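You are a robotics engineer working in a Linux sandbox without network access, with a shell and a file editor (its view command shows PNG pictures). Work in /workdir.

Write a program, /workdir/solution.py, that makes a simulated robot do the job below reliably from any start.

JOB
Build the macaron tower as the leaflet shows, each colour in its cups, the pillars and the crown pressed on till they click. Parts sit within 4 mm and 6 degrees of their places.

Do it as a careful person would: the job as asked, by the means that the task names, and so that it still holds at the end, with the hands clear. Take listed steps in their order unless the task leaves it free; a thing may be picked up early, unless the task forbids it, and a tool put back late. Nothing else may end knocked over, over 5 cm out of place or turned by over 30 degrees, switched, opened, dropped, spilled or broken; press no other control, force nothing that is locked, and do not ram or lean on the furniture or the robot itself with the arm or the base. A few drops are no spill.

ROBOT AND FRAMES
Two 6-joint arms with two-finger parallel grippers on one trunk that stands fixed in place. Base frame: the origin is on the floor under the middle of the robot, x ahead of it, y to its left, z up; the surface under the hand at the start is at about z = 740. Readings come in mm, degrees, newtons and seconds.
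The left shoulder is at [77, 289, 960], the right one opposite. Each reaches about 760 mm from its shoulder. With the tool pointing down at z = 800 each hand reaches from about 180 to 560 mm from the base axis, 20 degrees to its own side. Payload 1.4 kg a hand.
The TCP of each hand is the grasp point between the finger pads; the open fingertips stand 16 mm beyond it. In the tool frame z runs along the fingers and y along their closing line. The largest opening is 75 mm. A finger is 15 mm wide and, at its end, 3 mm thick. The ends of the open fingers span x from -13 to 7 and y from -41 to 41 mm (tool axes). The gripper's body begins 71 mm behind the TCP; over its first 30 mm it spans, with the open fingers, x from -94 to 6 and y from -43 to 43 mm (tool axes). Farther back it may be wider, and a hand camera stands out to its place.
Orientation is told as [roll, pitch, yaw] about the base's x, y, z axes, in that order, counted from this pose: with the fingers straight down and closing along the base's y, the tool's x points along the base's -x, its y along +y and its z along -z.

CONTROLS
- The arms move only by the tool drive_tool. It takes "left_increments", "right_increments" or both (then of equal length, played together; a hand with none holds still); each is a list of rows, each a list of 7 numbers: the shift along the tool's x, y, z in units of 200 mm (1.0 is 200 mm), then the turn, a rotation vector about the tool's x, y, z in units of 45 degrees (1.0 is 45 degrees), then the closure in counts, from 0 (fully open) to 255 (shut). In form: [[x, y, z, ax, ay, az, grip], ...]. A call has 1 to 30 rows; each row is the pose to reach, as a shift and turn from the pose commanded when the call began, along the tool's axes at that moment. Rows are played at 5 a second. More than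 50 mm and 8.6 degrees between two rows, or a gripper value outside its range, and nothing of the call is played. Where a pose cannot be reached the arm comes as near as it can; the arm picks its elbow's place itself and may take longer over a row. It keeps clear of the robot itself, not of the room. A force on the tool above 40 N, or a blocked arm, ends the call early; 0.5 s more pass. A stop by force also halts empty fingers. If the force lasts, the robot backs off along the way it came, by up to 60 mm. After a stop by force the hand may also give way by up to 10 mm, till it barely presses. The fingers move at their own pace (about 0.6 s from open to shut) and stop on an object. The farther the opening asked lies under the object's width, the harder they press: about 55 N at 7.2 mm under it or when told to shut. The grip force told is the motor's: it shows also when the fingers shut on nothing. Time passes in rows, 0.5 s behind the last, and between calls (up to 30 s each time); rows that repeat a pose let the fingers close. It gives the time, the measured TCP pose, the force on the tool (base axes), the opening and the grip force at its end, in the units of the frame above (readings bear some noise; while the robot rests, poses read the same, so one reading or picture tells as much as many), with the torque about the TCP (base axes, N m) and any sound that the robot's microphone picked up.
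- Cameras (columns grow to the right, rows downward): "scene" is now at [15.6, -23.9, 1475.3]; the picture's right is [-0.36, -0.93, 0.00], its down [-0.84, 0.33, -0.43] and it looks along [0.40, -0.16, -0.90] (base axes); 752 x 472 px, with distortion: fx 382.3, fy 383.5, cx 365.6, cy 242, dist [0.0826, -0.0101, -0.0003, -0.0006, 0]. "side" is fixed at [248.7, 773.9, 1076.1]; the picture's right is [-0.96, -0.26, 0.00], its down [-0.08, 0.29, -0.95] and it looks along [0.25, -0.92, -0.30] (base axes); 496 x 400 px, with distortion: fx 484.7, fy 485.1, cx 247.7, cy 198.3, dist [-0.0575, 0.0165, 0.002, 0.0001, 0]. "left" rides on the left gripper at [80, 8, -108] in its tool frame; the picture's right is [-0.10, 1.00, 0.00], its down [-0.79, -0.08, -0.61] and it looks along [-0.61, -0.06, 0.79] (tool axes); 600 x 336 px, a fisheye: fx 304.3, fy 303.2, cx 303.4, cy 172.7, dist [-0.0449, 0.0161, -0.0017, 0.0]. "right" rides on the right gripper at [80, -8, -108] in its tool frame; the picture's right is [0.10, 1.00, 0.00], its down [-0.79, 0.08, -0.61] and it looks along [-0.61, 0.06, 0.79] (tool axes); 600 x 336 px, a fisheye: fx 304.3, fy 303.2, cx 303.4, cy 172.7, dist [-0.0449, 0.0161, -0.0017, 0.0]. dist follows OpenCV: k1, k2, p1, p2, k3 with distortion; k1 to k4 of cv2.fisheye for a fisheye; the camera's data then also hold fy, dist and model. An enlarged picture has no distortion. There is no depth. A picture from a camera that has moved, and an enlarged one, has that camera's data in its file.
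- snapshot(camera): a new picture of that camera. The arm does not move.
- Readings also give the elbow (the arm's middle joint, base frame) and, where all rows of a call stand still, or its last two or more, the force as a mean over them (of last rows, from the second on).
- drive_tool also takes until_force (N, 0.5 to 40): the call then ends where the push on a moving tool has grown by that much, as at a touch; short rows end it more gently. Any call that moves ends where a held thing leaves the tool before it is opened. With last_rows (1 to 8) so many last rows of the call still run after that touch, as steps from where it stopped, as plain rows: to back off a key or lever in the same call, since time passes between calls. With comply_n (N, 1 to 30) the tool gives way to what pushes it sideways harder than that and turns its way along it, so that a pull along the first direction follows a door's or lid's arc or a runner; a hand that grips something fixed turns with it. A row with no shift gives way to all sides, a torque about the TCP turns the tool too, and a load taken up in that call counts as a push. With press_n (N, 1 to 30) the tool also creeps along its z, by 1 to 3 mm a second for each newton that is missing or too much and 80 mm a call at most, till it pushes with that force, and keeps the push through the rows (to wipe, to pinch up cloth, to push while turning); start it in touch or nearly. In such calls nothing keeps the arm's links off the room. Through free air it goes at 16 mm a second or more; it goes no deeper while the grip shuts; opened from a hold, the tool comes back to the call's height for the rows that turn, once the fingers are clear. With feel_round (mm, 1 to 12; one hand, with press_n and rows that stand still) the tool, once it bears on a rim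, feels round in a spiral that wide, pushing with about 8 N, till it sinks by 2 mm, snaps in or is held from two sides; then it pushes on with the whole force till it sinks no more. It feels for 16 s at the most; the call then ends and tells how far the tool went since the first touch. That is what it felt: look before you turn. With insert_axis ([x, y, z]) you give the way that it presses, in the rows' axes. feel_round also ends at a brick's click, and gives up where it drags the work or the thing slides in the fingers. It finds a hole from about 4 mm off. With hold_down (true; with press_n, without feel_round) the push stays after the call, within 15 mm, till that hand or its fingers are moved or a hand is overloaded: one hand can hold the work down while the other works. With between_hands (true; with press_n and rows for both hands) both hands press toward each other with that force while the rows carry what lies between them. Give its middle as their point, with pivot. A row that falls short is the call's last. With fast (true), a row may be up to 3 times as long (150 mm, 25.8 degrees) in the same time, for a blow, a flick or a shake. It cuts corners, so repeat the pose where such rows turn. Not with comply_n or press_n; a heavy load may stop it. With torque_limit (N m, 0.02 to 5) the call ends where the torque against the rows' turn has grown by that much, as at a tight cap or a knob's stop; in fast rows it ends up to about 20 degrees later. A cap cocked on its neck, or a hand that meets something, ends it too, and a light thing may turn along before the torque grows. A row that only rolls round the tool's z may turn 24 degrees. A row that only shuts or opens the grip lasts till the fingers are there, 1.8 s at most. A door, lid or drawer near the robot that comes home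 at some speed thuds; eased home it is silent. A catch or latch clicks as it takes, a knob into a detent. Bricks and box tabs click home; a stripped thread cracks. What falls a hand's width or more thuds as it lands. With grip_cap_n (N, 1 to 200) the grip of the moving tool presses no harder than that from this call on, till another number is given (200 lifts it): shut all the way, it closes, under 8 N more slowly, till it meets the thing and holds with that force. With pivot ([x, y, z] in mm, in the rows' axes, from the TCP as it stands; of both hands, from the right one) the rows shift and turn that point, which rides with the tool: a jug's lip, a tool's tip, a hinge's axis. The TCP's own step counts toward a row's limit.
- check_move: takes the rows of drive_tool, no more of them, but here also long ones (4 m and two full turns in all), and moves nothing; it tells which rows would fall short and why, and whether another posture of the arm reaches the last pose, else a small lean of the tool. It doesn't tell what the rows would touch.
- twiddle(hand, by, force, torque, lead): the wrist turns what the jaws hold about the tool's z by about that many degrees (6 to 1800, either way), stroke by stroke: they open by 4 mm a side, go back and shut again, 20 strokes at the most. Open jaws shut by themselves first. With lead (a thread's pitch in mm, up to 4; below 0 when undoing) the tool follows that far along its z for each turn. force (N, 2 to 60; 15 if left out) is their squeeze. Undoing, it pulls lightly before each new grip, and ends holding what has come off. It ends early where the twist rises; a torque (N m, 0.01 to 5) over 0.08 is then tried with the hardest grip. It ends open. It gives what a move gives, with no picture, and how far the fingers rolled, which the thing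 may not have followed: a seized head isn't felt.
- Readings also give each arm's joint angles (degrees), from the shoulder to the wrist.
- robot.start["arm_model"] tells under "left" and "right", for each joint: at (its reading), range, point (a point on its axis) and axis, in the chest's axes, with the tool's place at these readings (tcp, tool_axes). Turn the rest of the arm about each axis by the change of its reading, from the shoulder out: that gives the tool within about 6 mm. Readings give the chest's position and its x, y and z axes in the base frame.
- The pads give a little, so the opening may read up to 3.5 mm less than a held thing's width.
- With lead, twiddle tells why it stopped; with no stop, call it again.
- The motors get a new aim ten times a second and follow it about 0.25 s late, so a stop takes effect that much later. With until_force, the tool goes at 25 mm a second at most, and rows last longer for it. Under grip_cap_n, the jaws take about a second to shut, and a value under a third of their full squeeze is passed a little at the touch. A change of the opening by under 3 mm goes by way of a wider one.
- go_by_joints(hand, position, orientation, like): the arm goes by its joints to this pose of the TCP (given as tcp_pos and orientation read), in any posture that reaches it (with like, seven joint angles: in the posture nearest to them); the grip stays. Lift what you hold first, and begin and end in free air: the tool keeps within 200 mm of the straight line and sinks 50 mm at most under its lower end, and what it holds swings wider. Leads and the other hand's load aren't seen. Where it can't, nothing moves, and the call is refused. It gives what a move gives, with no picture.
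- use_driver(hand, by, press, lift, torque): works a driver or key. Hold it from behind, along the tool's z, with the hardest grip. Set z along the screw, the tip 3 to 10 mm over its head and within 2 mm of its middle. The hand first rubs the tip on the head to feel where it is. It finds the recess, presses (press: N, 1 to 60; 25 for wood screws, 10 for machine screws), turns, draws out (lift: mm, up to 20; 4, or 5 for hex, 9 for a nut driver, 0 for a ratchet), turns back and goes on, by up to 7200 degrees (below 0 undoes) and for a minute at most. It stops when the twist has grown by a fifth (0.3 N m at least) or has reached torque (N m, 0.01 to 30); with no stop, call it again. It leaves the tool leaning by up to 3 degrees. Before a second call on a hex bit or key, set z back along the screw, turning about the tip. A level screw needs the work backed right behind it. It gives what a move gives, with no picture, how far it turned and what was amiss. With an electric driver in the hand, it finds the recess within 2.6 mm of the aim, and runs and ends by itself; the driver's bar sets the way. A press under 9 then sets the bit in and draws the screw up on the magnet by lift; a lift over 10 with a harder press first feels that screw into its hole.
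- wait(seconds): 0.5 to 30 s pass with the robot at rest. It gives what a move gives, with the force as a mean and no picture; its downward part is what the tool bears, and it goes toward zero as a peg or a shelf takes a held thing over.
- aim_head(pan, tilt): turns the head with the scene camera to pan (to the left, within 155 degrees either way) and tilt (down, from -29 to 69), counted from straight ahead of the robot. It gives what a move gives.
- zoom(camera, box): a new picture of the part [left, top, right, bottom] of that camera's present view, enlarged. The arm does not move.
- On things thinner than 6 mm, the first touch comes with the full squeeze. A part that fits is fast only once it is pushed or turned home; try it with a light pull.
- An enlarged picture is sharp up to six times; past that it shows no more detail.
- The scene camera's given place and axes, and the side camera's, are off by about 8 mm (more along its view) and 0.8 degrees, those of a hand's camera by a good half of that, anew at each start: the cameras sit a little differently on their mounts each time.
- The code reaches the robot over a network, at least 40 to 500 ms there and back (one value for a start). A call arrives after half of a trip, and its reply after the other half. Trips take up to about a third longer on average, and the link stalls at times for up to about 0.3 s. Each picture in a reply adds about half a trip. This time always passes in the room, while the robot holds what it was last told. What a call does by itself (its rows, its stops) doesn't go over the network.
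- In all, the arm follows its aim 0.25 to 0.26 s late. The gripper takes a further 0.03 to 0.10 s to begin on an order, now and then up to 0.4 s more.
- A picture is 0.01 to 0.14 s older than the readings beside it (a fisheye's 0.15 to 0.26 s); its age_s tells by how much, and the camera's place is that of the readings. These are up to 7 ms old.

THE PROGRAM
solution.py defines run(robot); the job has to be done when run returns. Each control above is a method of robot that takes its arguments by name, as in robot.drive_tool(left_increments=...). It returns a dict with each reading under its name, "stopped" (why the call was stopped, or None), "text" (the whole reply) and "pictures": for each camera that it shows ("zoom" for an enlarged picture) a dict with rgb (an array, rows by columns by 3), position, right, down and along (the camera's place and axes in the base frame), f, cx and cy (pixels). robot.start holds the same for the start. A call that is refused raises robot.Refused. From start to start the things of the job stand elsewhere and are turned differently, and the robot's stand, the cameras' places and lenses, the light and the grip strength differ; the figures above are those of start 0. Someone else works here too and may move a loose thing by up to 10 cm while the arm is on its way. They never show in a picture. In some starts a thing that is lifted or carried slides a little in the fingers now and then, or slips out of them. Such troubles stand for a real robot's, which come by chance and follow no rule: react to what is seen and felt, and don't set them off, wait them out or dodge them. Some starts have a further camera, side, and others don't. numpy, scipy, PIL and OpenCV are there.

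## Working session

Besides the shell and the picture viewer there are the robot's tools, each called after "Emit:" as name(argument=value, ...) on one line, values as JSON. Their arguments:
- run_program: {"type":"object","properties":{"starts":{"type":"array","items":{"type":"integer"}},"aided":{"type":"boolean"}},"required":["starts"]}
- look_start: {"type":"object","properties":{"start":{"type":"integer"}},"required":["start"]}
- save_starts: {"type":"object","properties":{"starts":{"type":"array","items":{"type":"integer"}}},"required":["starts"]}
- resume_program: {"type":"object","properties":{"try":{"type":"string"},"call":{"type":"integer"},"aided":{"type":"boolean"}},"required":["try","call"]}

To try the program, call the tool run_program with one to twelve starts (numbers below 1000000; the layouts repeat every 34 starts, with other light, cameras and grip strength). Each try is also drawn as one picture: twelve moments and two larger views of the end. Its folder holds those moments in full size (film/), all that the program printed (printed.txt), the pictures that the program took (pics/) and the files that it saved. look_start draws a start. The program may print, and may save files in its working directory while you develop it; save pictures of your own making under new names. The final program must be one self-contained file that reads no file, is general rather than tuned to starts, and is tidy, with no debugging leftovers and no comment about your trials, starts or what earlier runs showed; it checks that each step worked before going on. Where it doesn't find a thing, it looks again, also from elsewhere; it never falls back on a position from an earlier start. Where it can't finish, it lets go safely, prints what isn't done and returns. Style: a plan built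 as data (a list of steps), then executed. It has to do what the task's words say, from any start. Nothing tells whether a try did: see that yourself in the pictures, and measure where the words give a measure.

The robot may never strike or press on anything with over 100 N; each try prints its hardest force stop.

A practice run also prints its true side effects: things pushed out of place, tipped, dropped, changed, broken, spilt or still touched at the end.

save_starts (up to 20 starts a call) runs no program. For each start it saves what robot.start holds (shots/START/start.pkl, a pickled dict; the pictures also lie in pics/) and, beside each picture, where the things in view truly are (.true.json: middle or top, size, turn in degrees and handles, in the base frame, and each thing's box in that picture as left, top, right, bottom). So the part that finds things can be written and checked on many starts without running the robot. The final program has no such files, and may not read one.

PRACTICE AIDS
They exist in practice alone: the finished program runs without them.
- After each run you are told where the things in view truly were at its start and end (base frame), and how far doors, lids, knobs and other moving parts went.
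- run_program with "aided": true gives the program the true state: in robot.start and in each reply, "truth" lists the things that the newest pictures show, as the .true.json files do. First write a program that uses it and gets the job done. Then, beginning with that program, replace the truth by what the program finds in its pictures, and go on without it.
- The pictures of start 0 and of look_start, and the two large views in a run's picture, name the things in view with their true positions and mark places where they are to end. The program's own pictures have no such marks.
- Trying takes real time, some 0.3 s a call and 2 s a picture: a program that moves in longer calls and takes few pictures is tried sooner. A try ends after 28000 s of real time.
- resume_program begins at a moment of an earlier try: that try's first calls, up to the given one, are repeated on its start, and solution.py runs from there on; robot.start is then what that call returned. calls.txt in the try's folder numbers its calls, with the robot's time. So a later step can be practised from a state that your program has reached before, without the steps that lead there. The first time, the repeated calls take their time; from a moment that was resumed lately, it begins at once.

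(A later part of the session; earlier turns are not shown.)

```bash
cd /workdir && cmp solution.py bak/solution_047.py && echo same && diff -r src bak/src_12 && echo srcsame && grep -n "table_half" src/*.py && wc -l solution.py && nproc
```

```text
same
srcsame
src/40_room.py:56:        self.tray = self.leaflet = self.table = self.table_half = None
src/40_room.py:86:        return np.max(np.abs(self.table.local(points)[..., :2]) - self.table_half, axis=-1)
src/40_room.py:135:                gaps += [self.table_half[0] + 15 - x, self.table_half[1] + 40 + y]
src/40_room.py:199:    room.table, room.table_half = Pose([*middle, TABLE], about_z(wrap(yaw, 90))), np.array(sorted(size)) / 2
2178 solution.py
2
```

```bash
cd /workdir && cat src/40_room.py && cat dev/pl.py
```

```text
# ---------------------------------------------------------------------------------------------- the room

TRAY_HALF, TRAY_FLOOR, TRAY_RIM = np.array([180.0, 107.0]), 4.0, 13.0
LEAFLET_HALF_WIDTH, LEAFLET_DEPTH, LEAFLET_HEIGHT = 210.0, 157.0, 252.0
CELL, MAP_CORNER, MAP_SHAPE = 3.0, np.array([120.0, -950.0]), (270, 500)


@dataclass(eq=False)
class Thing:
    name: str
    pose: Pose
    host: "Thing" = None      # the part of the tower that it has been put on

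    @property
    def shape(self):
        return SHAPES[self.name]

    @property
    def built(self):
        return self.name == "base" or self.host is not None

    def pieces(self):
        return pieces_of(self.name, self.pose)

    def cylinders(self):
        """Upright cylinders (x, y, radius, bottom, top) that cover it."""
        found = []
        for solid in self.shape.solids:
            radius, ends = max(r for r, _ in solid), self.pose.at([UP * solid[0][1], UP * solid[-1][1]])
            rise = radius * np.sin(np.radians(self.pose.tilt))
            found.append([*ends.mean(0)[:2], radius + flat_distance(*ends) / 2, ends[:, 2].min() - rise,
                          ends[:, 2].max() + rise])
        return found


def gap(across, upward):
    """The distance from a solid, given the distances from its side and from its top or bottom."""
    return np.where((across > 0) & (upward > 0), np.hypot(across, upward), np.maximum(across, upward))


def gap_to_stand(points):
    x, y, z = points.T
    return gap(np.maximum(x - STAND_FRONT, np.abs(y) - STAND_HALF_WIDTH), np.maximum(z - STAND_TOP, STAND_BOTTOM - z))


def raised(tool, height):
    """The tool's pose straight above; close to the robot's stand, slanting away from it."""
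    return tool.shifted([np.clip(STAND_FRONT + 20 + 0.5 * height - tool.p[0], 0, 0.6 * height), 0, height])


class Room:
    """What is known of the things on the table, and of what the arms must not touch."""

    def __init__(self):
        self.things = []
        self.tray = self.leaflet = self.table = self.table_half = None
        self.unexplored_top = TABLE + 110

    def all(self, name):
        return [thing for thing in self.things if thing.name == name]

    def one(self, name):
        found = self.all(name)
        if not found:
            raise Trouble(f"the {name} is not to be seen")
        return found[0]

    def loose(self, name):
        return [thing for thing in self.all(name) if not thing.built]

    @property
    def deck(self):
        """The tower's top plate."""
        return max((thing for thing in self.things if thing.built and thing.shape.colour == "white"),
                   key=lambda thing: thing.pose.p[2])

    @property
    def twist(self):
        """How far the top plate is turned from the way that the leaflet shows."""
        return wrap(self.deck.pose.yaw - self.one("base").pose.yaw)

    def outside_tray(self, points):
        return np.max(np.abs(self.tray.local(points)[..., :2]) - TRAY_HALF, axis=-1)

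    def outside_table(self, points):
        return np.max(np.abs(self.table.local(points)[..., :2]) - self.table_half, axis=-1)

    @property
    def levels(self):
        """The heights at which loose things may lie."""
        return [TABLE] + [thing.pose.p[2] + thing.shape.floor for thing in self.things
                          if thing.built and thing.shape.cups]

    def ground(self, point):
        """The height of what a thing at a point stands on."""
        floors = [thing.pose.p[2] + thing.shape.floor for thing in self.things
                  if thing.built and thing.shape.cups and flat_distance(thing.pose.p, point) < thing.shape.radius]
        return max([TABLE + (TRAY_FLOOR if self.tray and self.outside_tray(point) < 0 else 0)]
                   + [z for z in floors if z < point[2] + 9])

    def gap_to_leaflet(self, points):
        if not self.leaflet:
            return np.full(len(points), np.inf)
        x, y, height = self.leaflet.local(points).T
        before = (height * LEAFLET_DEPTH - x * LEAFLET_HEIGHT) / np.hypot(LEAFLET_DEPTH, LEAFLET_HEIGHT)
        beside = np.abs(y) - LEAFLET_HALF_WIDTH if self.table else before
        return gap(beside, np.maximum(before, height - LEAFLET_HEIGHT))

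    def is_in_sight(self, eye, point):
        """Whether neither the robot's stand nor the leaflet lies between an eye and a point."""
        line = np.linspace(eye, point + 10 * UP, 30)
        return gap_to_stand(line).min() > 8 and not (self.table and self.gap_to_leaflet(line).min() < 0)

    def around(self, point, but=()):
        """The pieces of the things that stand near a point."""
        return [piece for thing in self.things if thing not in but and flat_distance(thing.pose.p, point) < 220
                for piece in thing.pieces()]

    def obstacles(self, things):
        """A function that gives each sphere's distance from the furniture and the given things."""
        cylinders = np.array([c for thing in things for c in thing.cylinders()])

        def distances(points):
            places, z = points[:, :3], points[:, 2]
            gaps = [z - self.unexplored_top, np.hypot(places[:, 0], places[:, 1]) - MAST_RADIUS, gap_to_stand(places),
                    self.gap_to_leaflet(places) - 3]
            if len(cylinders):
                across = np.hypot(places[:, :1] - cylinders[:, 0], places[:, 1:2] - cylinders[:, 1]) - cylinders[:, 2]
                gaps.append(gap(across, np.maximum(cylinders[:, 3] - z[:, None], z[:, None] - cylinders[:, 4])).min(1))
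            if self.tray:
                outside = self.outside_tray(places)
                gaps += [gap(outside, z - TABLE - TRAY_FLOOR), gap(np.abs(outside + 5) - 5, z - TABLE - TRAY_RIM)]
            if self.table:
                x, y, _ = self.table.local(places).T
                gaps += [self.table_half[0] + 15 - x, self.table_half[1] + 40 + y]
            return np.min(gaps, axis=0) - points[:, 3]

        return distances


def map_of(view, image, z):
    """An image of the view, laid out on a map of the level z; and where the view shows that level."""
    cells = np.moveaxis(np.indices(MAP_SHAPE), 0, -1) * CELL + MAP_CORNER
    points = np.concatenate([cells, np.full(MAP_SHAPE + (1,), z)], -1)
    pixels = view.project(points).astype(np.float32)
    visible = cv2.remap(cv2.dilate(view.hand_mask, square(7)), pixels, None, cv2.INTER_NEAREST, borderValue=1) == 0
    visible &= np.linalg.norm(points - view.camera.p, axis=-1) < 2.2 * (view.camera.p[2] - z)
    return cv2.remap(image, pixels, None, cv2.INTER_LINEAR) * visible, visible


def table_map(views):
    """A map of the table's level: 1 where some view shows the bare table, -1 where only something else."""
    likeness, visible = zip(*(map_of(view, view.likeness("table") * (view.value > 45), TABLE) for view in views))
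    return np.where(np.max(likeness, axis=0) > 0.5, 1, -1).astype(np.float32) * np.any(visible, axis=0)


def peaks_of(image, least, spacing):
    """Where the image is at its highest, as (row, column), the highest first."""
    peaks = np.argwhere((image == cv2.dilate(image, square(2 * spacing + 1))) & (image > least))
    return peaks[np.argsort(-image[tuple(peaks.T)])]


def match_pattern(chart, points, signs, yaws):
    """The level pose at which points with the given signs agree best with the map, and how well (up to 1)."""
    size = int(np.linalg.norm(points, axis=1).max() / CELL) + 2
    chart, best = cv2.GaussianBlur(chart, (0, 0), 0.8), (None, -1.0)
    for yaw in yaws:
        kernel = np.zeros((2 * size + 1,) * 2, np.float32)
        cells = np.round(points @ about_z(yaw)[:2, :2].T / CELL).astype(int) + size
        np.add.at(kernel, tuple(cells.T), signs / len(signs))
        scores = cv2.filter2D(chart, -1, kernel, borderType=cv2.BORDER_CONSTANT)
        cell = np.unravel_index(scores.argmax(), scores.shape)
        if scores[cell] > best[1]:
            best = Pose([*(np.array(cell) * CELL + MAP_CORNER), TABLE], about_z(yaw)), float(scores[cell])
    return best


def find_outline_on_table(chart, low, high, yaws, open_behind=False):
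    """Finds a rectangle that covers the table, from low to high in its own axes."""
    points = np.moveaxis(np.mgrid[low[0] - 12:high[0] + 12:2, low[1] - 12:high[1] + 12:2], 0, -1).reshape(-1, 2) + 1
    outside = np.max(np.maximum(low - points, points - high), axis=1)
    keep = (outside > -12) & (points[:, 0] < (high[0] - 12 if open_behind else np.inf))
    pose, _ = match_pattern(chart, points[keep], np.sign(outside[keep]), yaws)
    return match_pattern(chart, points[keep], np.sign(outside[keep]), pose.yaw + np.arange(-2, 2.1, 0.5))


def find_furniture(room, views):
    """Finds the table, and on it the tray and the leaflet. Tells whether the views showed them."""
    chart = table_map(views)
    tray, tray_score = find_outline_on_table(chart, -TRAY_HALF, TRAY_HALF, np.arange(-90, 90, 4))
    leaflet, leaflet_score = find_outline_on_table(
        chart, np.array([0, -LEAFLET_HALF_WIDTH]), np.array([90, LEAFLET_HALF_WIDTH]), np.arange(-32, 33, 4), True)
    if tray_score < 0.25 or leaflet_score < 0.42:
        return False
    bare = cv2.morphologyEx((chart > 0).astype(np.uint8), cv2.MORPH_OPEN, square(4))
    _, labels, stats, _ = cv2.connectedComponentsWithStats(cv2.dilate(bare, square(7)))
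    cells = np.argwhere((labels == 1 + stats[1:, cv2.CC_STAT_AREA].argmax()) & (bare > 0))
    middle, size, yaw = cv2.minAreaRect((cells * CELL + MAP_CORNER).astype(np.float32))
    room.table, room.table_half = Pose([*middle, TABLE], about_z(wrap(yaw, 90))), np.array(sorted(size)) / 2
    room.tray, room.leaflet = tray, leaflet
    return True


# ---------------------------------------------------------------------------------------------- finding things

def plate_guesses(view, name, blocked):
    """Poses at which a plate's cups would lie on gold rings of the picture."""
    shape, cups = SHAPES[name], np.array(cup_places(name))
    radius = np.hypot(*np.mgrid[-9:10, -9:10]) * CELL
    on_ring, inside = (radius > CUP_INNER) & (radius < CUP_OUTER), radius < CUP_INNER - 4
    gold, _ = map_of(view, np.clip(view.likeness("gold"), 0, 1) * (blocked == 0), TABLE + shape.floor + 2)
    scores = cv2.filter2D(gold, -1, on_ring / on_ring.sum() - inside / inside.sum())
    rings = np.array([[*(cell * CELL + MAP_CORNER), TABLE + shape.floor] for cell in peaks_of(scores, 0.22, 8)[:30]])
    chord, ranked = flat_distance(*cups[:2]), []
    for a, b in itertools.permutations(rings, 2):
        if abs(flat_distance(a, b) / chord - 1) < 0.2:
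            axes = about_z(heading(b - a) - heading(cups[1] - cups[0]))
            pose = Pose((a + b) / 2 - axes @ cups[:2].mean(0), axes)
            offs = np.linalg.norm(pose.at(cups)[:, None] - rings, axis=-1)
            matched = offs.min(1) < 18
            ranked.append((matched.sum(), pose, cups[matched], view.project(rings[offs.argmin(1)[matched]])))
    for count, pose, points, pixels in sorted(ranked, key=lambda entry: -entry[0])[:3]:
        if count >= max(2, len(cups) - 3):
            change = least_squares(lambda x: np.r_[(view.project(pose.nudged(x).at(points)) - pixels).ravel(),
                                                   x[:3] / 15, x[3:] / [2, 2, 10]], np.zeros(6)).x
            yield pose.nudged(change)


def blob_guesses(view, name, blocked):
    """Poses at which a macaron or a gold part would stand on thick patches of its colour."""
    shape, room = SHAPES[name], view.hand.room
    mask = cv2.morphologyEx((view.likeness(shape.colour) > 0.55).astype(np.uint8), cv2.MORPH_CLOSE, square(3))
    depth = cv2.GaussianBlur(cv2.distanceTransform(mask * (blocked == 0), cv2.DIST_L2, 5), (0, 0), 1.5)
    heights = [16] if name in (*FLAVOURS, *ON_SIDE) else np.arange(shape.solids[0][-1][1], 15, -18)
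    levels = room.levels if name in FLAVOURS else [TABLE]
    for (row, column), height, level in itertools.product(peaks_of(depth, 2.5, 5), heights, levels):
        point = view.on_level([column, row], level + height)
        foot = point - height * UP
        if (flat_distance(point, view.camera.p) < 650 and 7 < depth[row, column] / view.scale(point) < 30
                and abs(room.ground(foot) - level) < 9):
            yield Pose(foot)


def guesses(room, view, name, but=()):
    """Poses at which the picture may show such a part, leaving out the things that are known."""
    if name in ON_EDGE:
        return [Pose(guess.p, about_z(yaw)) for guess in guesses(room, view, ON_EDGE[name], but)
                for yaw in range(0, 180, 30)]
    colour = SHAPES[name].colour
    alike = {colour} if name in FLAVOURS else {"white", *GOLDEN} if name in ON_SIDE else {"white"}
    blocked = view.hidden([piece for thing in room.things if thing not in but and thing.shape.colour in alike
                           for piece in thing.pieces()])
    found = (plate_guesses if colour == "white" else blob_guesses)(view, name, blocked)
    return [laid_over(view, name, guess.p) if name in ON_SIDE else guess
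            for guess in found if room.is_in_sight(view.camera.p, guess.p)]


def laid_over(view, name, point):
    """The pose near a point at which a gold part on its side covers the most gold."""
    poses = (Pose(point + along * toward(yaw), about_z(yaw)) for yaw in range(0, 360, 15) for along in (-10, 0, 10))
    return max(poses, key=lambda pose: filled(view, name, pose, []))


def filled(view, name, pose, others):
    """The share of a part's visible inside that has its colour."""
    pieces = [Piece(name, MACARON[-3:], pose, pose.p[2])] if name in FLAVOURS else pieces_of(name, pose)
    mask = np.zeros(view.shape, np.uint8)
    for piece in pieces:
        view.paint(mask, piece.borders(view))
    hidden = view.hidden(view.far_to_near(pieces[:1] + others), pieces[0])
    inside = (cv2.erode(mask, square(3)) > 0) & (hidden == 0)
    colour = SHAPES[name].colour
    return np.sum(view.measure(colour, view.rgb[inside])[0] > 1.3 * least_likeness(colour)) / max(inside.sum(), 1)


def test_guess(room, view, name, guess, reach, but=()):
    """Fits a part that stands near the guess. Gives the fit, and how well it agrees with the picture (up to 1)."""
    others = room.around(guess.p, but)
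    level = Pose([*guess.p[:2], room.ground(guess.p)], about_z(guess.yaw))
    fit = fit_part(view, name, level, [10, 10, 2.5, 1, 1, 8], others, reach)
    if abs(fit.pose.p[2] - level.p[2]) > 15 or not fit.count:
        return fit, 0.0
    return fit, fit.share * (fit.share if SHAPES[name].colour == "white" else filled(view, name, fit.pose, others))


def examine(room, views, name, guess, source):
    """Tests a guess in the view that it came from, then in the nearest others. Gives the pose, and a score that
    is positive where the thing is there."""
    fits, score, evidence = [], 0.0, 0.0
    for view in sorted(views, key=lambda view: (view is not source, np.linalg.norm(view.camera.p - guess.p))):
        if view.shows(guess.p) and evidence < 4:
            fit, quality = test_guess(room, view, name, guess, 6.0 if fits else 9.0)
            seen = min(fit.visible / 70, 1.0)
            score += (quality - 0.45) * seen * min(view.scale(guess.p), 1.0)
            evidence += seen
            if quality > 0.55 and seen > 0.35:
                fits.append((fit.count * view.scale(guess.p) ** 2, fit.pose))
                guess = fits[0][1]
        if not fits:
            return guess, -1.0
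    weights = [weight for weight, _ in fits]
    pose = guess.nudged(np.average([guess.change_to(pose) for _, pose in fits], axis=0, weights=weights))
    return Pose([*pose.p[:2], room.ground(pose.p)], about_z(pose.yaw)), score


def missing(room):
    """The names of the things that the plan needs and that have not been found."""
    needed = Counter(["base"] + [step[1] for step in PLAN])
    return needed - Counter(FALLEN.get(thing.name, thing.name) for thing in room.things)


def is_vacant(room, name, pose, but=()):
    if room.table and room.outside_table(pose.p) > 10:
        return False
    return all(flat_distance(pose.p, thing.pose.p) > thing.shape.radius + SHAPES[name].radius - 10
               for thing in room.things if abs(thing.pose.p[2] - pose.p[2]) < 11 and thing not in but
               and not (thing.host and thing.shape.cups))


def find_missing(room, views, fallen=()):
    """Adds to the room whichever of the missing things the views show. A part is sought after those that it
    could be taken for a piece of."""
    def is_missing(name):
        return missing(room)[FALLEN.get(name, name)]

    for group in (["base"], ["large tier"], ["small tier"], [*FLAVOURS, "crown", "long pillar"], ["short pillar"]):
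        found = []
        for name in filter(is_missing, group + [name for name in fallen if FALLEN[name] in group]):
            settled = []
            for view, guess in ((view, guess) for view in views for guess in guesses(room, view, name)):
                if is_vacant(room, name, guess) and all(flat_distance(guess.p, place) > 22 for place in settled):
                    pose, score = examine(room, views, name, guess, view)
                    found.append((score, name, pose))
                    if score > 0.3:
                        settled.append(pose.p)
                    if score > 0.5 and SHAPES[name].colour == "white":
                        break
        for score, name, pose in sorted(found, key=lambda entry: -entry[0]):
            if score > 0.08 and is_missing(name) and is_vacant(room, name, pose):
                room.things.append(Thing(name, pose))


def sight(room, view, thing, spread, reach=6.0):
    """The fit of a thing near where it is thought to be."""
    return fit_part(view, thing.name, thing.pose, spread, room.around(thing.pose.p, [thing]), reach)


def review(room, view):
    """Takes note of loose things near the hand that have been moved."""
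    unconfirmed = [thing for thing in room.things if not thing.built and thing is not view.hand.load
                   and flat_distance(thing.pose.p, view.tool.p) < 280
                   and not (view.shows(thing.pose.p) and sight(room, view, thing, [5, 5, 2, 1, 1, 4]).good)]
    for name in {thing.name for thing in unconfirmed}:
        for guess in guesses(room, view, name, unconfirmed):
            thing = min((thing for thing in unconfirmed if thing.name == name),
                        key=lambda thing: flat_distance(thing.pose.p, guess.p), default=None)
            if thing and flat_distance(thing.pose.p, guess.p) < 140 and is_vacant(room, name, guess, [thing]):
                fit, quality = test_guess(room, view, name, guess, 9.0, [thing])
                if quality > 0.75 and fit.count > 30 and view.scale(guess.p) > 0.8:
                    if flat_distance(thing.pose.p, fit.pose.p) > 20 or flat_distance(fit.pose.p, view.tool.p) < 40:
                        thing.pose = upright(fit.pose)
                    unconfirmed.remove(thing)


def sight_tower(room, view, start=None):
    """Corrects the tower's place, and how its top plate is turned. Tells whether the picture showed them."""
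    deck, tower = room.deck, [thing for thing in room.things if thing.built]
    parts = [thing for thing in tower if thing.pose.p[2] >= deck.pose.p[2] or thing.shape.colour == "gold"]
    level = deck.pose.shifted((TABLE - room.one("base").pose.p[2]) * UP) if start is None else start
    pieces = [piece.moved(level @ deck.pose.inverse()) for part in parts for piece in part.pieces()]
    others = room.around(deck.pose.p, parts)
    for reach in (4.0, 10.0):
        fit = fit_outline(view, pieces, level, [reach, reach, 2.5, 0.3, 0.3, reach], others, reach)
        if fit.good and fit.count > 50 and abs(fit.pose.p[2] - level.p[2]) < 10:
            motion, shift = upright(fit.pose) @ deck.pose.inverse(), fit.pose.p - deck.pose.p
            for thing in tower:
                thing.pose = upright(motion @ thing.pose) if deck in (thing, thing.host) else thing.pose.shifted(shift)
            return True
    return False


def seek_tower(room, view):
    """Finds the tower where it has been shifted on the table."""
    base, deck, rim = room.one("base"), room.deck, SHAPES["base"].radius
    points = np.vstack([circle(60)[:, :2] * (rim + off) for off in (-14, -7, 9, 16)])
    cells = np.moveaxis(np.indices(MAP_SHAPE), 0, -1) * CELL + MAP_CORNER
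    chart = table_map([view]) * (np.linalg.norm(cells - base.pose.p[:2], axis=-1) < rim + 140)
    place, _ = match_pattern(chart, points, np.sign(np.linalg.norm(points, axis=1) - rim), [0])
    return any(sight_tower(room, view, Pose(deck.pose.p + place.p - base.pose.p, about_z(deck.pose.yaw + twist)))
               for twist in (0, 12, -12, 24, -24))


# pl.py RUN[:call]... : plays the rest of the plan on the model alone
exec(open('/workdir/dev/base.py').read());include('map')
np.set_printoptions(precision=0,suppress=True,linewidth=200)
def slant_of(w): return 'lean %.0f tilt %.0f'%(np.degrees(np.arccos(-w.grasp.R[2,2])),np.degrees(np.arcsin(w.grasp.R[2,1])))
def play(b,s,quiet=True):
    def move(t,w):
        d=lambda p:flat_distance(p,SHOULDER[w.hand.name])
        if not quiet or d(t.pose.p)>675 or t.name!=cur[0][1]: print('   ','DRAG' if w.dragged else 'carry',t.name,t.pose.p[:2],'%.0f'%d(t.pose.p),w.hand.name,slant_of(w),'cost %.0f'%w.cost,'->',w.goal.p[:2],'%.0f'%d(w.goal.p))
        t.pose=w.goal.shifted(-DRAG_SLIP*unit(w.goal.p-t.pose.p)) if w.dragged else w.goal
    held=[];cur=[None];b.move=move;b.search=lambda n:None;b.locate=lambda *a:None;Hand.park=lambda h:None;b.take=lambda t,w:held.append(t)
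    for h in b.hands: h.snags=[];h.load=None
    for step in PLAN[s['step']:]:
        cur[0]=step;b.done={x:b.room.one("base") for x in PLAN[:PLAN.index(step)]}
        b.make_room()
        try: w=b.fetch(step)
        except Trouble as e: print('   FAIL',step,e);return False
        t=held[-1];t.pose=place_for(step,b.room);t.host=b.room.one(step[2])
        if w.cost>16: print('    hard',step,w.hand.name,slant_of(w),'%.0f'%w.cost)
    return True
if __name__=='__main__':
  for a in sys.argv[1:]:
    run,_,c=a.partition(':');b,s=builder(run,int(c) if c else None);t=time.time();print(a);play(b,s);print('    %.0f s'%(time.time()-t),flush=True)
```

```bash
cd /workdir && cat dev/base.py | head -40; cat build.sh; ls -d */ | head -30; ls -d *_start* 2>/dev/null | head; ls runs 2>/dev/null | tail -80 | tr '\n' ' '
```

```text
import glob,pickle,json,sys
exec("".join(open(f).read() for f in sorted(glob.glob("/workdir/src/*.py"))+["/workdir/dev/wrap.py"]))
def outline_of(view,n,p):
    P=pieces_of(n,p);pts,N,o,vis,sh,r=trace_edges(view,P,[],2.0);return p.local(pts[vis|sh]),N[vis|sh]
np.set_printoptions(precision=2,suppress=True,linewidth=200)
def load(run): return pickle.load(open(f'/workdir/runs/{run}/log.pkl','rb'))
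def truth(s):
    T={}
    for f in glob.glob(f'/workdir/shots/{s%34}/pics/*.true.json'):
        for t in json.load(open(f))['things']: T[(t['name'],tuple(t['centre']))]=t
    return [(n.replace(' display macaron','').replace('tower ',''),Pose([*c[:2],t['foot_top_z'][0]],about_z(t['yaw']))) for (n,c),t in T.items()]
def readpose(l,h): return Pose(l[h+'_tcp_pos'],Rotation.from_euler('xyz',l[h+'_orientation'],degrees=True).as_matrix()@TOOL_DOWN)
def pic(e): return list(e['r']['pictures'].values())[0]
def draw(view,items,im=None):
    im=view.rgb[...,::-1].astype('u1').copy() if im is None else im
    for n,p in items:
        P,N=outline_of(view,n,p)
        for u in view.project(p.at(P)):
            if abs(u).max()<3000: cv2.circle(im,(int(u[0]*8),int(u[1]*8)),7,(0,0,255),-1,cv2.LINE_AA,3)
    return im
def include(name):
    exec(open(f'/workdir/dev/{name}.py').read().split("\nif __name__")[0],globals())
#!/bin/sh
# usage: build.sh [dev/tail.py]
cd /workdir
if [ -n "$1" ]; then cat src/*.py dev/wrap.py "$1" > solution.py; else cat src/*.py > solution.py; fi
python3 -m py_compile solution.py && wc -l solution.py
__pycache__/
bak/
dev/
pics/
runs/
shots/
src/
start0/
031_start7 031_start8 031_start9 032_start14 033_start10 033_start14 033_start17 033_start18 033_start19 033_start20 033_start22 033_start23 033_start25 033_start26 033_start29 033_start5 034_start23 035_start23 036_start23 037_start11 037_start14 037_start16 037_start21 037_start23 037_start26 037_start28 037_start29 037_start30 037_start32 037_start33 037_start6 038_start23 039_start23 040_start14 041_start0 042_start102 042_start103 042_start104 042_start105 042_start106 042_start109 042_start110 042_start111 042_start114 042_start115 042_start117 042_start129 043_start110 044_start3 045_start110 045_start141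 045_start142 045_start146 045_start147 045_start150 045_start152 045_start153 045_start154 045_start159 045_start160 045_start167 046_start152 047_start189 047_start190 047_start191 047_start192 047_start193 047_start195 047_start196 047_start198 047_start199 047_start200 047_start202 047_start203 048_start170 048_start172 048_start193 048_start227 048_start261 048_start295 
```

```bash
cd /workdir && mkdir -p /tmp/cmp && sed -e 's#/workdir/src/\*.py#/tmp/cmp/src/*.py#' dev/base.py > /tmp/cmp/base.py && sed -e "s#/workdir/dev/base.py#/tmp/cmp/base.py#" dev/pl.py > /tmp/cmp/pl.py && rm -rf /tmp/cmp/src && cp -r src /tmp/cmp/src && sed -i 's/self.table_half\[1\] + 40 + y/self.table_half[1] + 14 + y/' src/40_room.py && grep -n "table_half\[1\]" src/40_room.py /tmp/cmp/src/40_room.py
R="037_start11:0 037_start33:0 037_start30:0 037_start6:0 045_start142:0 045_start147:0 045_start110:0 045_start153:0 045_start150:0 037_start16:0 048_start172:0"
export OMP_NUM_THREADS=1 OPENBLAS_NUM_THREADS=1
(timeout 500 python3 dev/pl.py $R > /tmp/cmp/new.txt 2>&1 &) ; timeout 500 python3 /tmp/cmp/pl.py $R > /tmp/cmp/old.txt 2>&1; sleep 20; diff -y -W 220 /tmp/cmp/old.txt /tmp/cmp/new.txt
```

```text
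src/40_room.py:135:                gaps += [self.table_half[0] + 15 - x, self.table_half[1] + 14 + y]
/tmp/cmp/src/40_room.py:135:                gaps += [self.table_half[0] + 15 - x, self.table_half[1] + 40 + y]
037_start11:0													037_start11:0
    DRAG green [747. 126.] 709 left lean 57 tilt -57 cost 2 -> [744. 153.] 699					    DRAG green [747. 126.] 709 left lean 57 tilt -57 cost 2 -> [744. 153.] 699
    DRAG green [745. 142.] 703 left lean 57 tilt -57 cost 2 -> [742. 169.] 694					    DRAG green [745. 142.] 703 left lean 57 tilt -57 cost 2 -> [742. 169.] 694
    carry green [743. 157.] 698 left lean 51 tilt -11 cost 29 -> [355. -92.] 491				    carry green [743. 157.] 698 left lean 51 tilt -11 cost 29 -> [355. -92.] 491
    DRAG brown [772. 195.] 720 left lean 62 tilt -62 cost 9 -> [746. 206.] 693					    DRAG brown [772. 195.] 720 left lean 62 tilt -62 cost 9 -> [746. 206.] 693
    DRAG brown [757. 201.] 704 left lean 57 tilt -57 cost 2 -> [747. 227.] 691					    DRAG brown [757. 201.] 704 left lean 57 tilt -57 cost 2 -> [747. 227.] 691
    DRAG brown [751. 216.] 696 left lean 57 tilt -57 cost 2 -> [741. 242.] 683					    DRAG brown [751. 216.] 696 left lean 57 tilt -57 cost 2 -> [741. 242.] 683
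    DRAG brown [745. 231.] 689 left lean 50 tilt -50 cost 2 -> [735. 257.] 676					    DRAG brown [745. 231.] 689 left lean 50 tilt -50 cost 2 -> [735. 257.] 676
    carry brown [739. 246.] 681 left lean 49 tilt 0 cost 14 -> [355. -36.] 447					    carry brown [739. 246.] 681 left lean 49 tilt 0 cost 14 -> [355. -36.] 447
    DRAG small tier [ 738. -608.] 745 right lean 50 tilt 50 cost 4 -> [ 690. -588.] 693				    DRAG small tier [ 738. -608.] 745 right lean 50 tilt 50 cost 4 -> [ 690. -588.] 693
    DRAG small tier [ 701. -593.] 705 right lean 42 tilt 42 cost 3 -> [ 653. -573.] 653				    DRAG small tier [ 701. -593.] 705 right lean 42 tilt 42 cost 3 -> [ 653. -573.] 653
    42 s													    42 s
037_start33:0													037_start33:0
    DRAG yellow [693. -39.] 718 left lean 57 tilt -57 cost 3 -> [693. -11.] 706					    DRAG yellow [693. -39.] 718 left lean 57 tilt -57 cost 3 -> [693. -11.] 706
    DRAG yellow [693. -23.] 711 left lean 57 tilt -57 cost 2 -> [693.   5.] 699					    DRAG yellow [693. -23.] 711 left lean 57 tilt -57 cost 2 -> [693.   5.] 699
    DRAG yellow [693.  -7.] 704 left lean 57 tilt -57 cost 2 -> [693.  21.] 692					    DRAG yellow [693.  -7.] 704 left lean 57 tilt -57 cost 2 -> [693.  21.] 692
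    DRAG yellow [693.   9.] 697 left lean 50 tilt -50 cost 2 -> [693.  37.] 686					    DRAG yellow [693.   9.] 697 left lean 50 tilt -50 cost 2 -> [693.  37.] 686
    carry yellow [693.  25.] 691 left lean 49 tilt 0 cost 19 -> [ 495. -120.] 605				    carry yellow [693.  25.] 691 left lean 49 tilt 0 cost 19 -> [ 495. -120.] 605
    carry green [705.  90.] 679 left lean 49 tilt 0 cost 17 -> [383.  20.] 427					    carry green [705.  90.] 679 left lean 49 tilt 0 cost 17 -> [383.  20.] 427
    26 s												     |	    25 s
037_start30:0													037_start30:0
    31 s												     |	    32 s
037_start6:0													037_start6:0
    DRAG brown [758. 147.] 714 left lean 57 tilt -57 cost 6 -> [738. 167.] 691					    DRAG brown [758. 147.] 714 left lean 57 tilt -57 cost 6 -> [738. 167.] 691
    DRAG brown [746. 159.] 701 left lean 57 tilt -57 cost 2 -> [729. 176.] 681					    DRAG brown [746. 159.] 701 left lean 57 tilt -57 cost 2 -> [729. 176.] 681
    DRAG brown [738. 167.] 691 left lean 50 tilt -50 cost 2 -> [738. 195.] 686					    DRAG brown [738. 167.] 691 left lean 50 tilt -50 cost 2 -> [738. 195.] 686
    carry brown [738. 183.] 688 left lean 49 tilt 0 cost 17 -> [383.  -8.] 446					    carry brown [738. 183.] 688 left lean 49 tilt 0 cost 17 -> [383.  -8.] 446
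    35 s												     |	    34 s
045_start142:0													045_start142:0
    DRAG brown [760. 149.] 716 left lean 57 tilt -57 cost 7 -> [738. 166.] 691					    DRAG brown [760. 149.] 716 left lean 57 tilt -57 cost 7 -> [738. 166.] 691
    DRAG brown [747. 158.] 702 left lean 57 tilt -57 cost 4 -> [725. 175.] 677					    DRAG brown [747. 158.] 702 left lean 57 tilt -57 cost 4 -> [725. 175.] 677
    carry brown [735. 168.] 688 left lean 49 tilt 0 cost 17 -> [355. -36.] 447					    carry brown [735. 168.] 688 left lean 49 tilt 0 cost 17 -> [355. -36.] 447
    35 s												     |	    34 s
045_start147:0													045_start147:0
    DRAG green [750. 122.] 712 left lean 57 tilt -57 cost 2 -> [746. 149.] 702					    DRAG green [750. 122.] 712 left lean 57 tilt -57 cost 2 -> [746. 149.] 702
    DRAG green [748. 138.] 707 left lean 57 tilt -57 cost 2 -> [744. 165.] 697					    DRAG green [748. 138.] 707 left lean 57 tilt -57 cost 2 -> [744. 165.] 697
    carry purple [602. 126.] 569 left lean 30 tilt 0 cost 8 -> [327.  -8.] 408					    carry purple [602. 126.] 569 left lean 30 tilt 0 cost 8 -> [327.  -8.] 408
    carry green [746. 153.] 701 left lean 51 tilt -11 cost 32 -> [355. -64.] 469				    carry green [746. 153.] 701 left lean 51 tilt -11 cost 32 -> [355. -64.] 469
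    DRAG brown [774. 190.] 722 left lean 62 tilt -62 cost 9 -> [746. 194.] 694					    DRAG brown [774. 190.] 722 left lean 62 tilt -62 cost 9 -> [746. 194.] 694
    DRAG brown [758. 192.] 706 left lean 57 tilt 57 cost 3 -> [735. 210.] 682					    DRAG brown [758. 192.] 706 left lean 57 tilt 57 cost 3 -> [735. 210.] 682
    DRAG brown [745. 202.] 692 left lean 50 tilt 50 cost 2 -> [745. 230.] 689					    DRAG brown [745. 202.] 692 left lean 50 tilt 50 cost 2 -> [745. 230.] 689
    DRAG brown [745. 218.] 690 left lean 50 tilt 50 cost 2 -> [745. 246.] 687					    DRAG brown [745. 218.] 690 left lean 50 tilt 50 cost 2 -> [745. 246.] 687
    carry brown [745. 234.] 688 left lean 49 tilt 0 cost 17 -> [327. -92.] 474					    carry brown [745. 234.] 688 left lean 49 tilt 0 cost 17 -> [327. -92.] 474
    DRAG small tier [ 733. -615.] 743 right lean 50 tilt 50 cost 4 -> [ 688. -589.] 692				    DRAG small tier [ 733. -615.] 743 right lean 50 tilt 50 cost 4 -> [ 688. -589.] 692
    DRAG small tier [ 699. -595.] 703 right lean 42 tilt 42 cost 3 -> [ 654. -569.] 652				    DRAG small tier [ 699. -595.] 703 right lean 42 tilt 42 cost 3 -> [ 654. -569.] 652
    49 s												     |	    46 s
045_start110:0													045_start110:0
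    19 s													    19 s
045_start153:0													045_start153:0
    DRAG pink [728. -55.] 712 right lean 57 tilt -57 cost 12 -> [708. -35.] 700					    DRAG pink [728. -55.] 712 right lean 57 tilt -57 cost 12 -> [708. -35.] 700
    DRAG pink [717. -44.] 705 right lean 57 tilt -52 cost 17 -> [706. -18.] 705					    DRAG pink [717. -44.] 705 right lean 57 tilt -52 cost 17 -> [706. -18.] 705
    DRAG pink [711. -29.] 705 right lean 50 tilt -50 cost 6 -> [707.  -1.] 713					    DRAG pink [711. -29.] 705 right lean 50 tilt -50 cost 6 -> [707.  -1.] 713
    DRAG pink [709. -13.] 720 left lean 62 tilt -56 cost 8 -> [705.  15.] 705					    DRAG pink [709. -13.] 720 left lean 62 tilt -56 cost 8 -> [705.  15.] 705
    DRAG pink [707.   3.] 712 left lean 57 tilt 52 cost 8 -> [703.  31.] 697					    DRAG pink [707.   3.] 712 left lean 57 tilt 52 cost 8 -> [703.  31.] 697
    DRAG pink [704.  19.] 703 left lean 50 tilt 50 cost 5 -> [704.  47.] 692					    DRAG pink [704.  19.] 703 left lean 50 tilt 50 cost 5 -> [704.  47.] 692
    DRAG pink [704.  35.] 697 left lean 50 tilt 50 cost 4 -> [704.  63.] 687					    DRAG pink [704.  35.] 697 left lean 50 tilt 50 cost 4 -> [704.  63.] 687
    DRAG pink [704.  51.] 691 left lean 50 tilt -50 cost 4 -> [701.  79.] 678					    DRAG pink [704.  51.] 691 left lean 50 tilt -50 cost 4 -> [701.  79.] 678
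    carry pink [702.  67.] 683 left lean 49 tilt 0 cost 15 -> [383.  20.] 427					    carry pink [702.  67.] 683 left lean 49 tilt 0 cost 15 -> [383.  20.] 427
    DRAG yellow [728. 136.] 688 left lean 57 tilt -57 cost 1 -> [702. 147.] 660					    DRAG yellow [728. 136.] 688 left lean 57 tilt -57 cost 1 -> [702. 147.] 660
    DRAG small tier [ 668. -661.] 707 right lean 42 tilt 42 cost 3 -> [ 626. -630.] 655				    DRAG small tier [ 668. -661.] 707 right lean 42 tilt 42 cost 3 -> [ 626. -630.] 655
    41 s													    41 s
045_start150:0													045_start150:0
    carry long pillar [ 172. -270.] 116 right lean 28 tilt 0 cost 21 -> [ 271. -428.] 247			    carry long pillar [ 172. -270.] 116 right lean 28 tilt 0 cost 21 -> [ 271. -428.] 247
    23 s												     |	    22 s
037_start16:0													037_start16:0
    DRAG pink [765. 163.] 718 left lean 66 tilt 59 cost 10 -> [738. 170.] 690					    DRAG pink [765. 163.] 718 left lean 66 tilt 59 cost 10 -> [738. 170.] 690
    DRAG pink [749. 167.] 702 left lean 62 tilt 56 cost 13 -> [722. 175.] 674					    DRAG pink [749. 167.] 702 left lean 62 tilt 56 cost 13 -> [722. 175.] 674
    DRAG pink [734. 171.] 686 left lean 50 tilt 50 cost 4 -> [734. 199.] 681					    DRAG pink [734. 171.] 686 left lean 50 tilt 50 cost 4 -> [734. 199.] 681
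    DRAG pink [734. 187.] 683 left lean 42 tilt 42 cost 3 -> [734. 215.] 679					    DRAG pink [734. 187.] 683 left lean 42 tilt 42 cost 3 -> [734. 215.] 679
    DRAG pink [734. 203.] 681 left lean 42 tilt 42 cost 3 -> [734. 231.] 677					    DRAG pink [734. 203.] 681 left lean 42 tilt 42 cost 3 -> [734. 231.] 677
    DRAG pink [734. 219.] 678 left lean 42 tilt 42 cost 2 -> [734. 247.] 676					    DRAG pink [734. 219.] 678 left lean 42 tilt 42 cost 2 -> [734. 247.] 676
    carry pink [734. 235.] 677 left lean 49 tilt 0 cost 17 -> [355.  -8.] 426					    carry pink [734. 235.] 677 left lean 49 tilt 0 cost 17 -> [355.  -8.] 426
    DRAG small tier [ 659. -621.] 679 right lean 42 tilt -42 cost 3 -> [ 633. -601.] 648			    DRAG small tier [ 659. -621.] 679 right lean 42 tilt -42 cost 3 -> [ 633. -601.] 648
    40 s													    40 s
048_start172:0													048_start172:0
    26 s													    26 s
```

```bash
cd /workdir && ./build.sh && diff solution.py bak/solution_047.py; cp solution.py bak/solution_049.py; cp -r src bak/src_13; awk 'length>120' solution.py | wc -l; grep -n "open(\|pickle\|truth\|imwrite" solution.py | head
```

```text
2178 solution.py
763c763
<                 gaps += [self.table_half[0] + 15 - x, self.table_half[1] + 14 + y]
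---
>                 gaps += [self.table_half[0] + 15 - x, self.table_half[1] + 40 + y]
0
```

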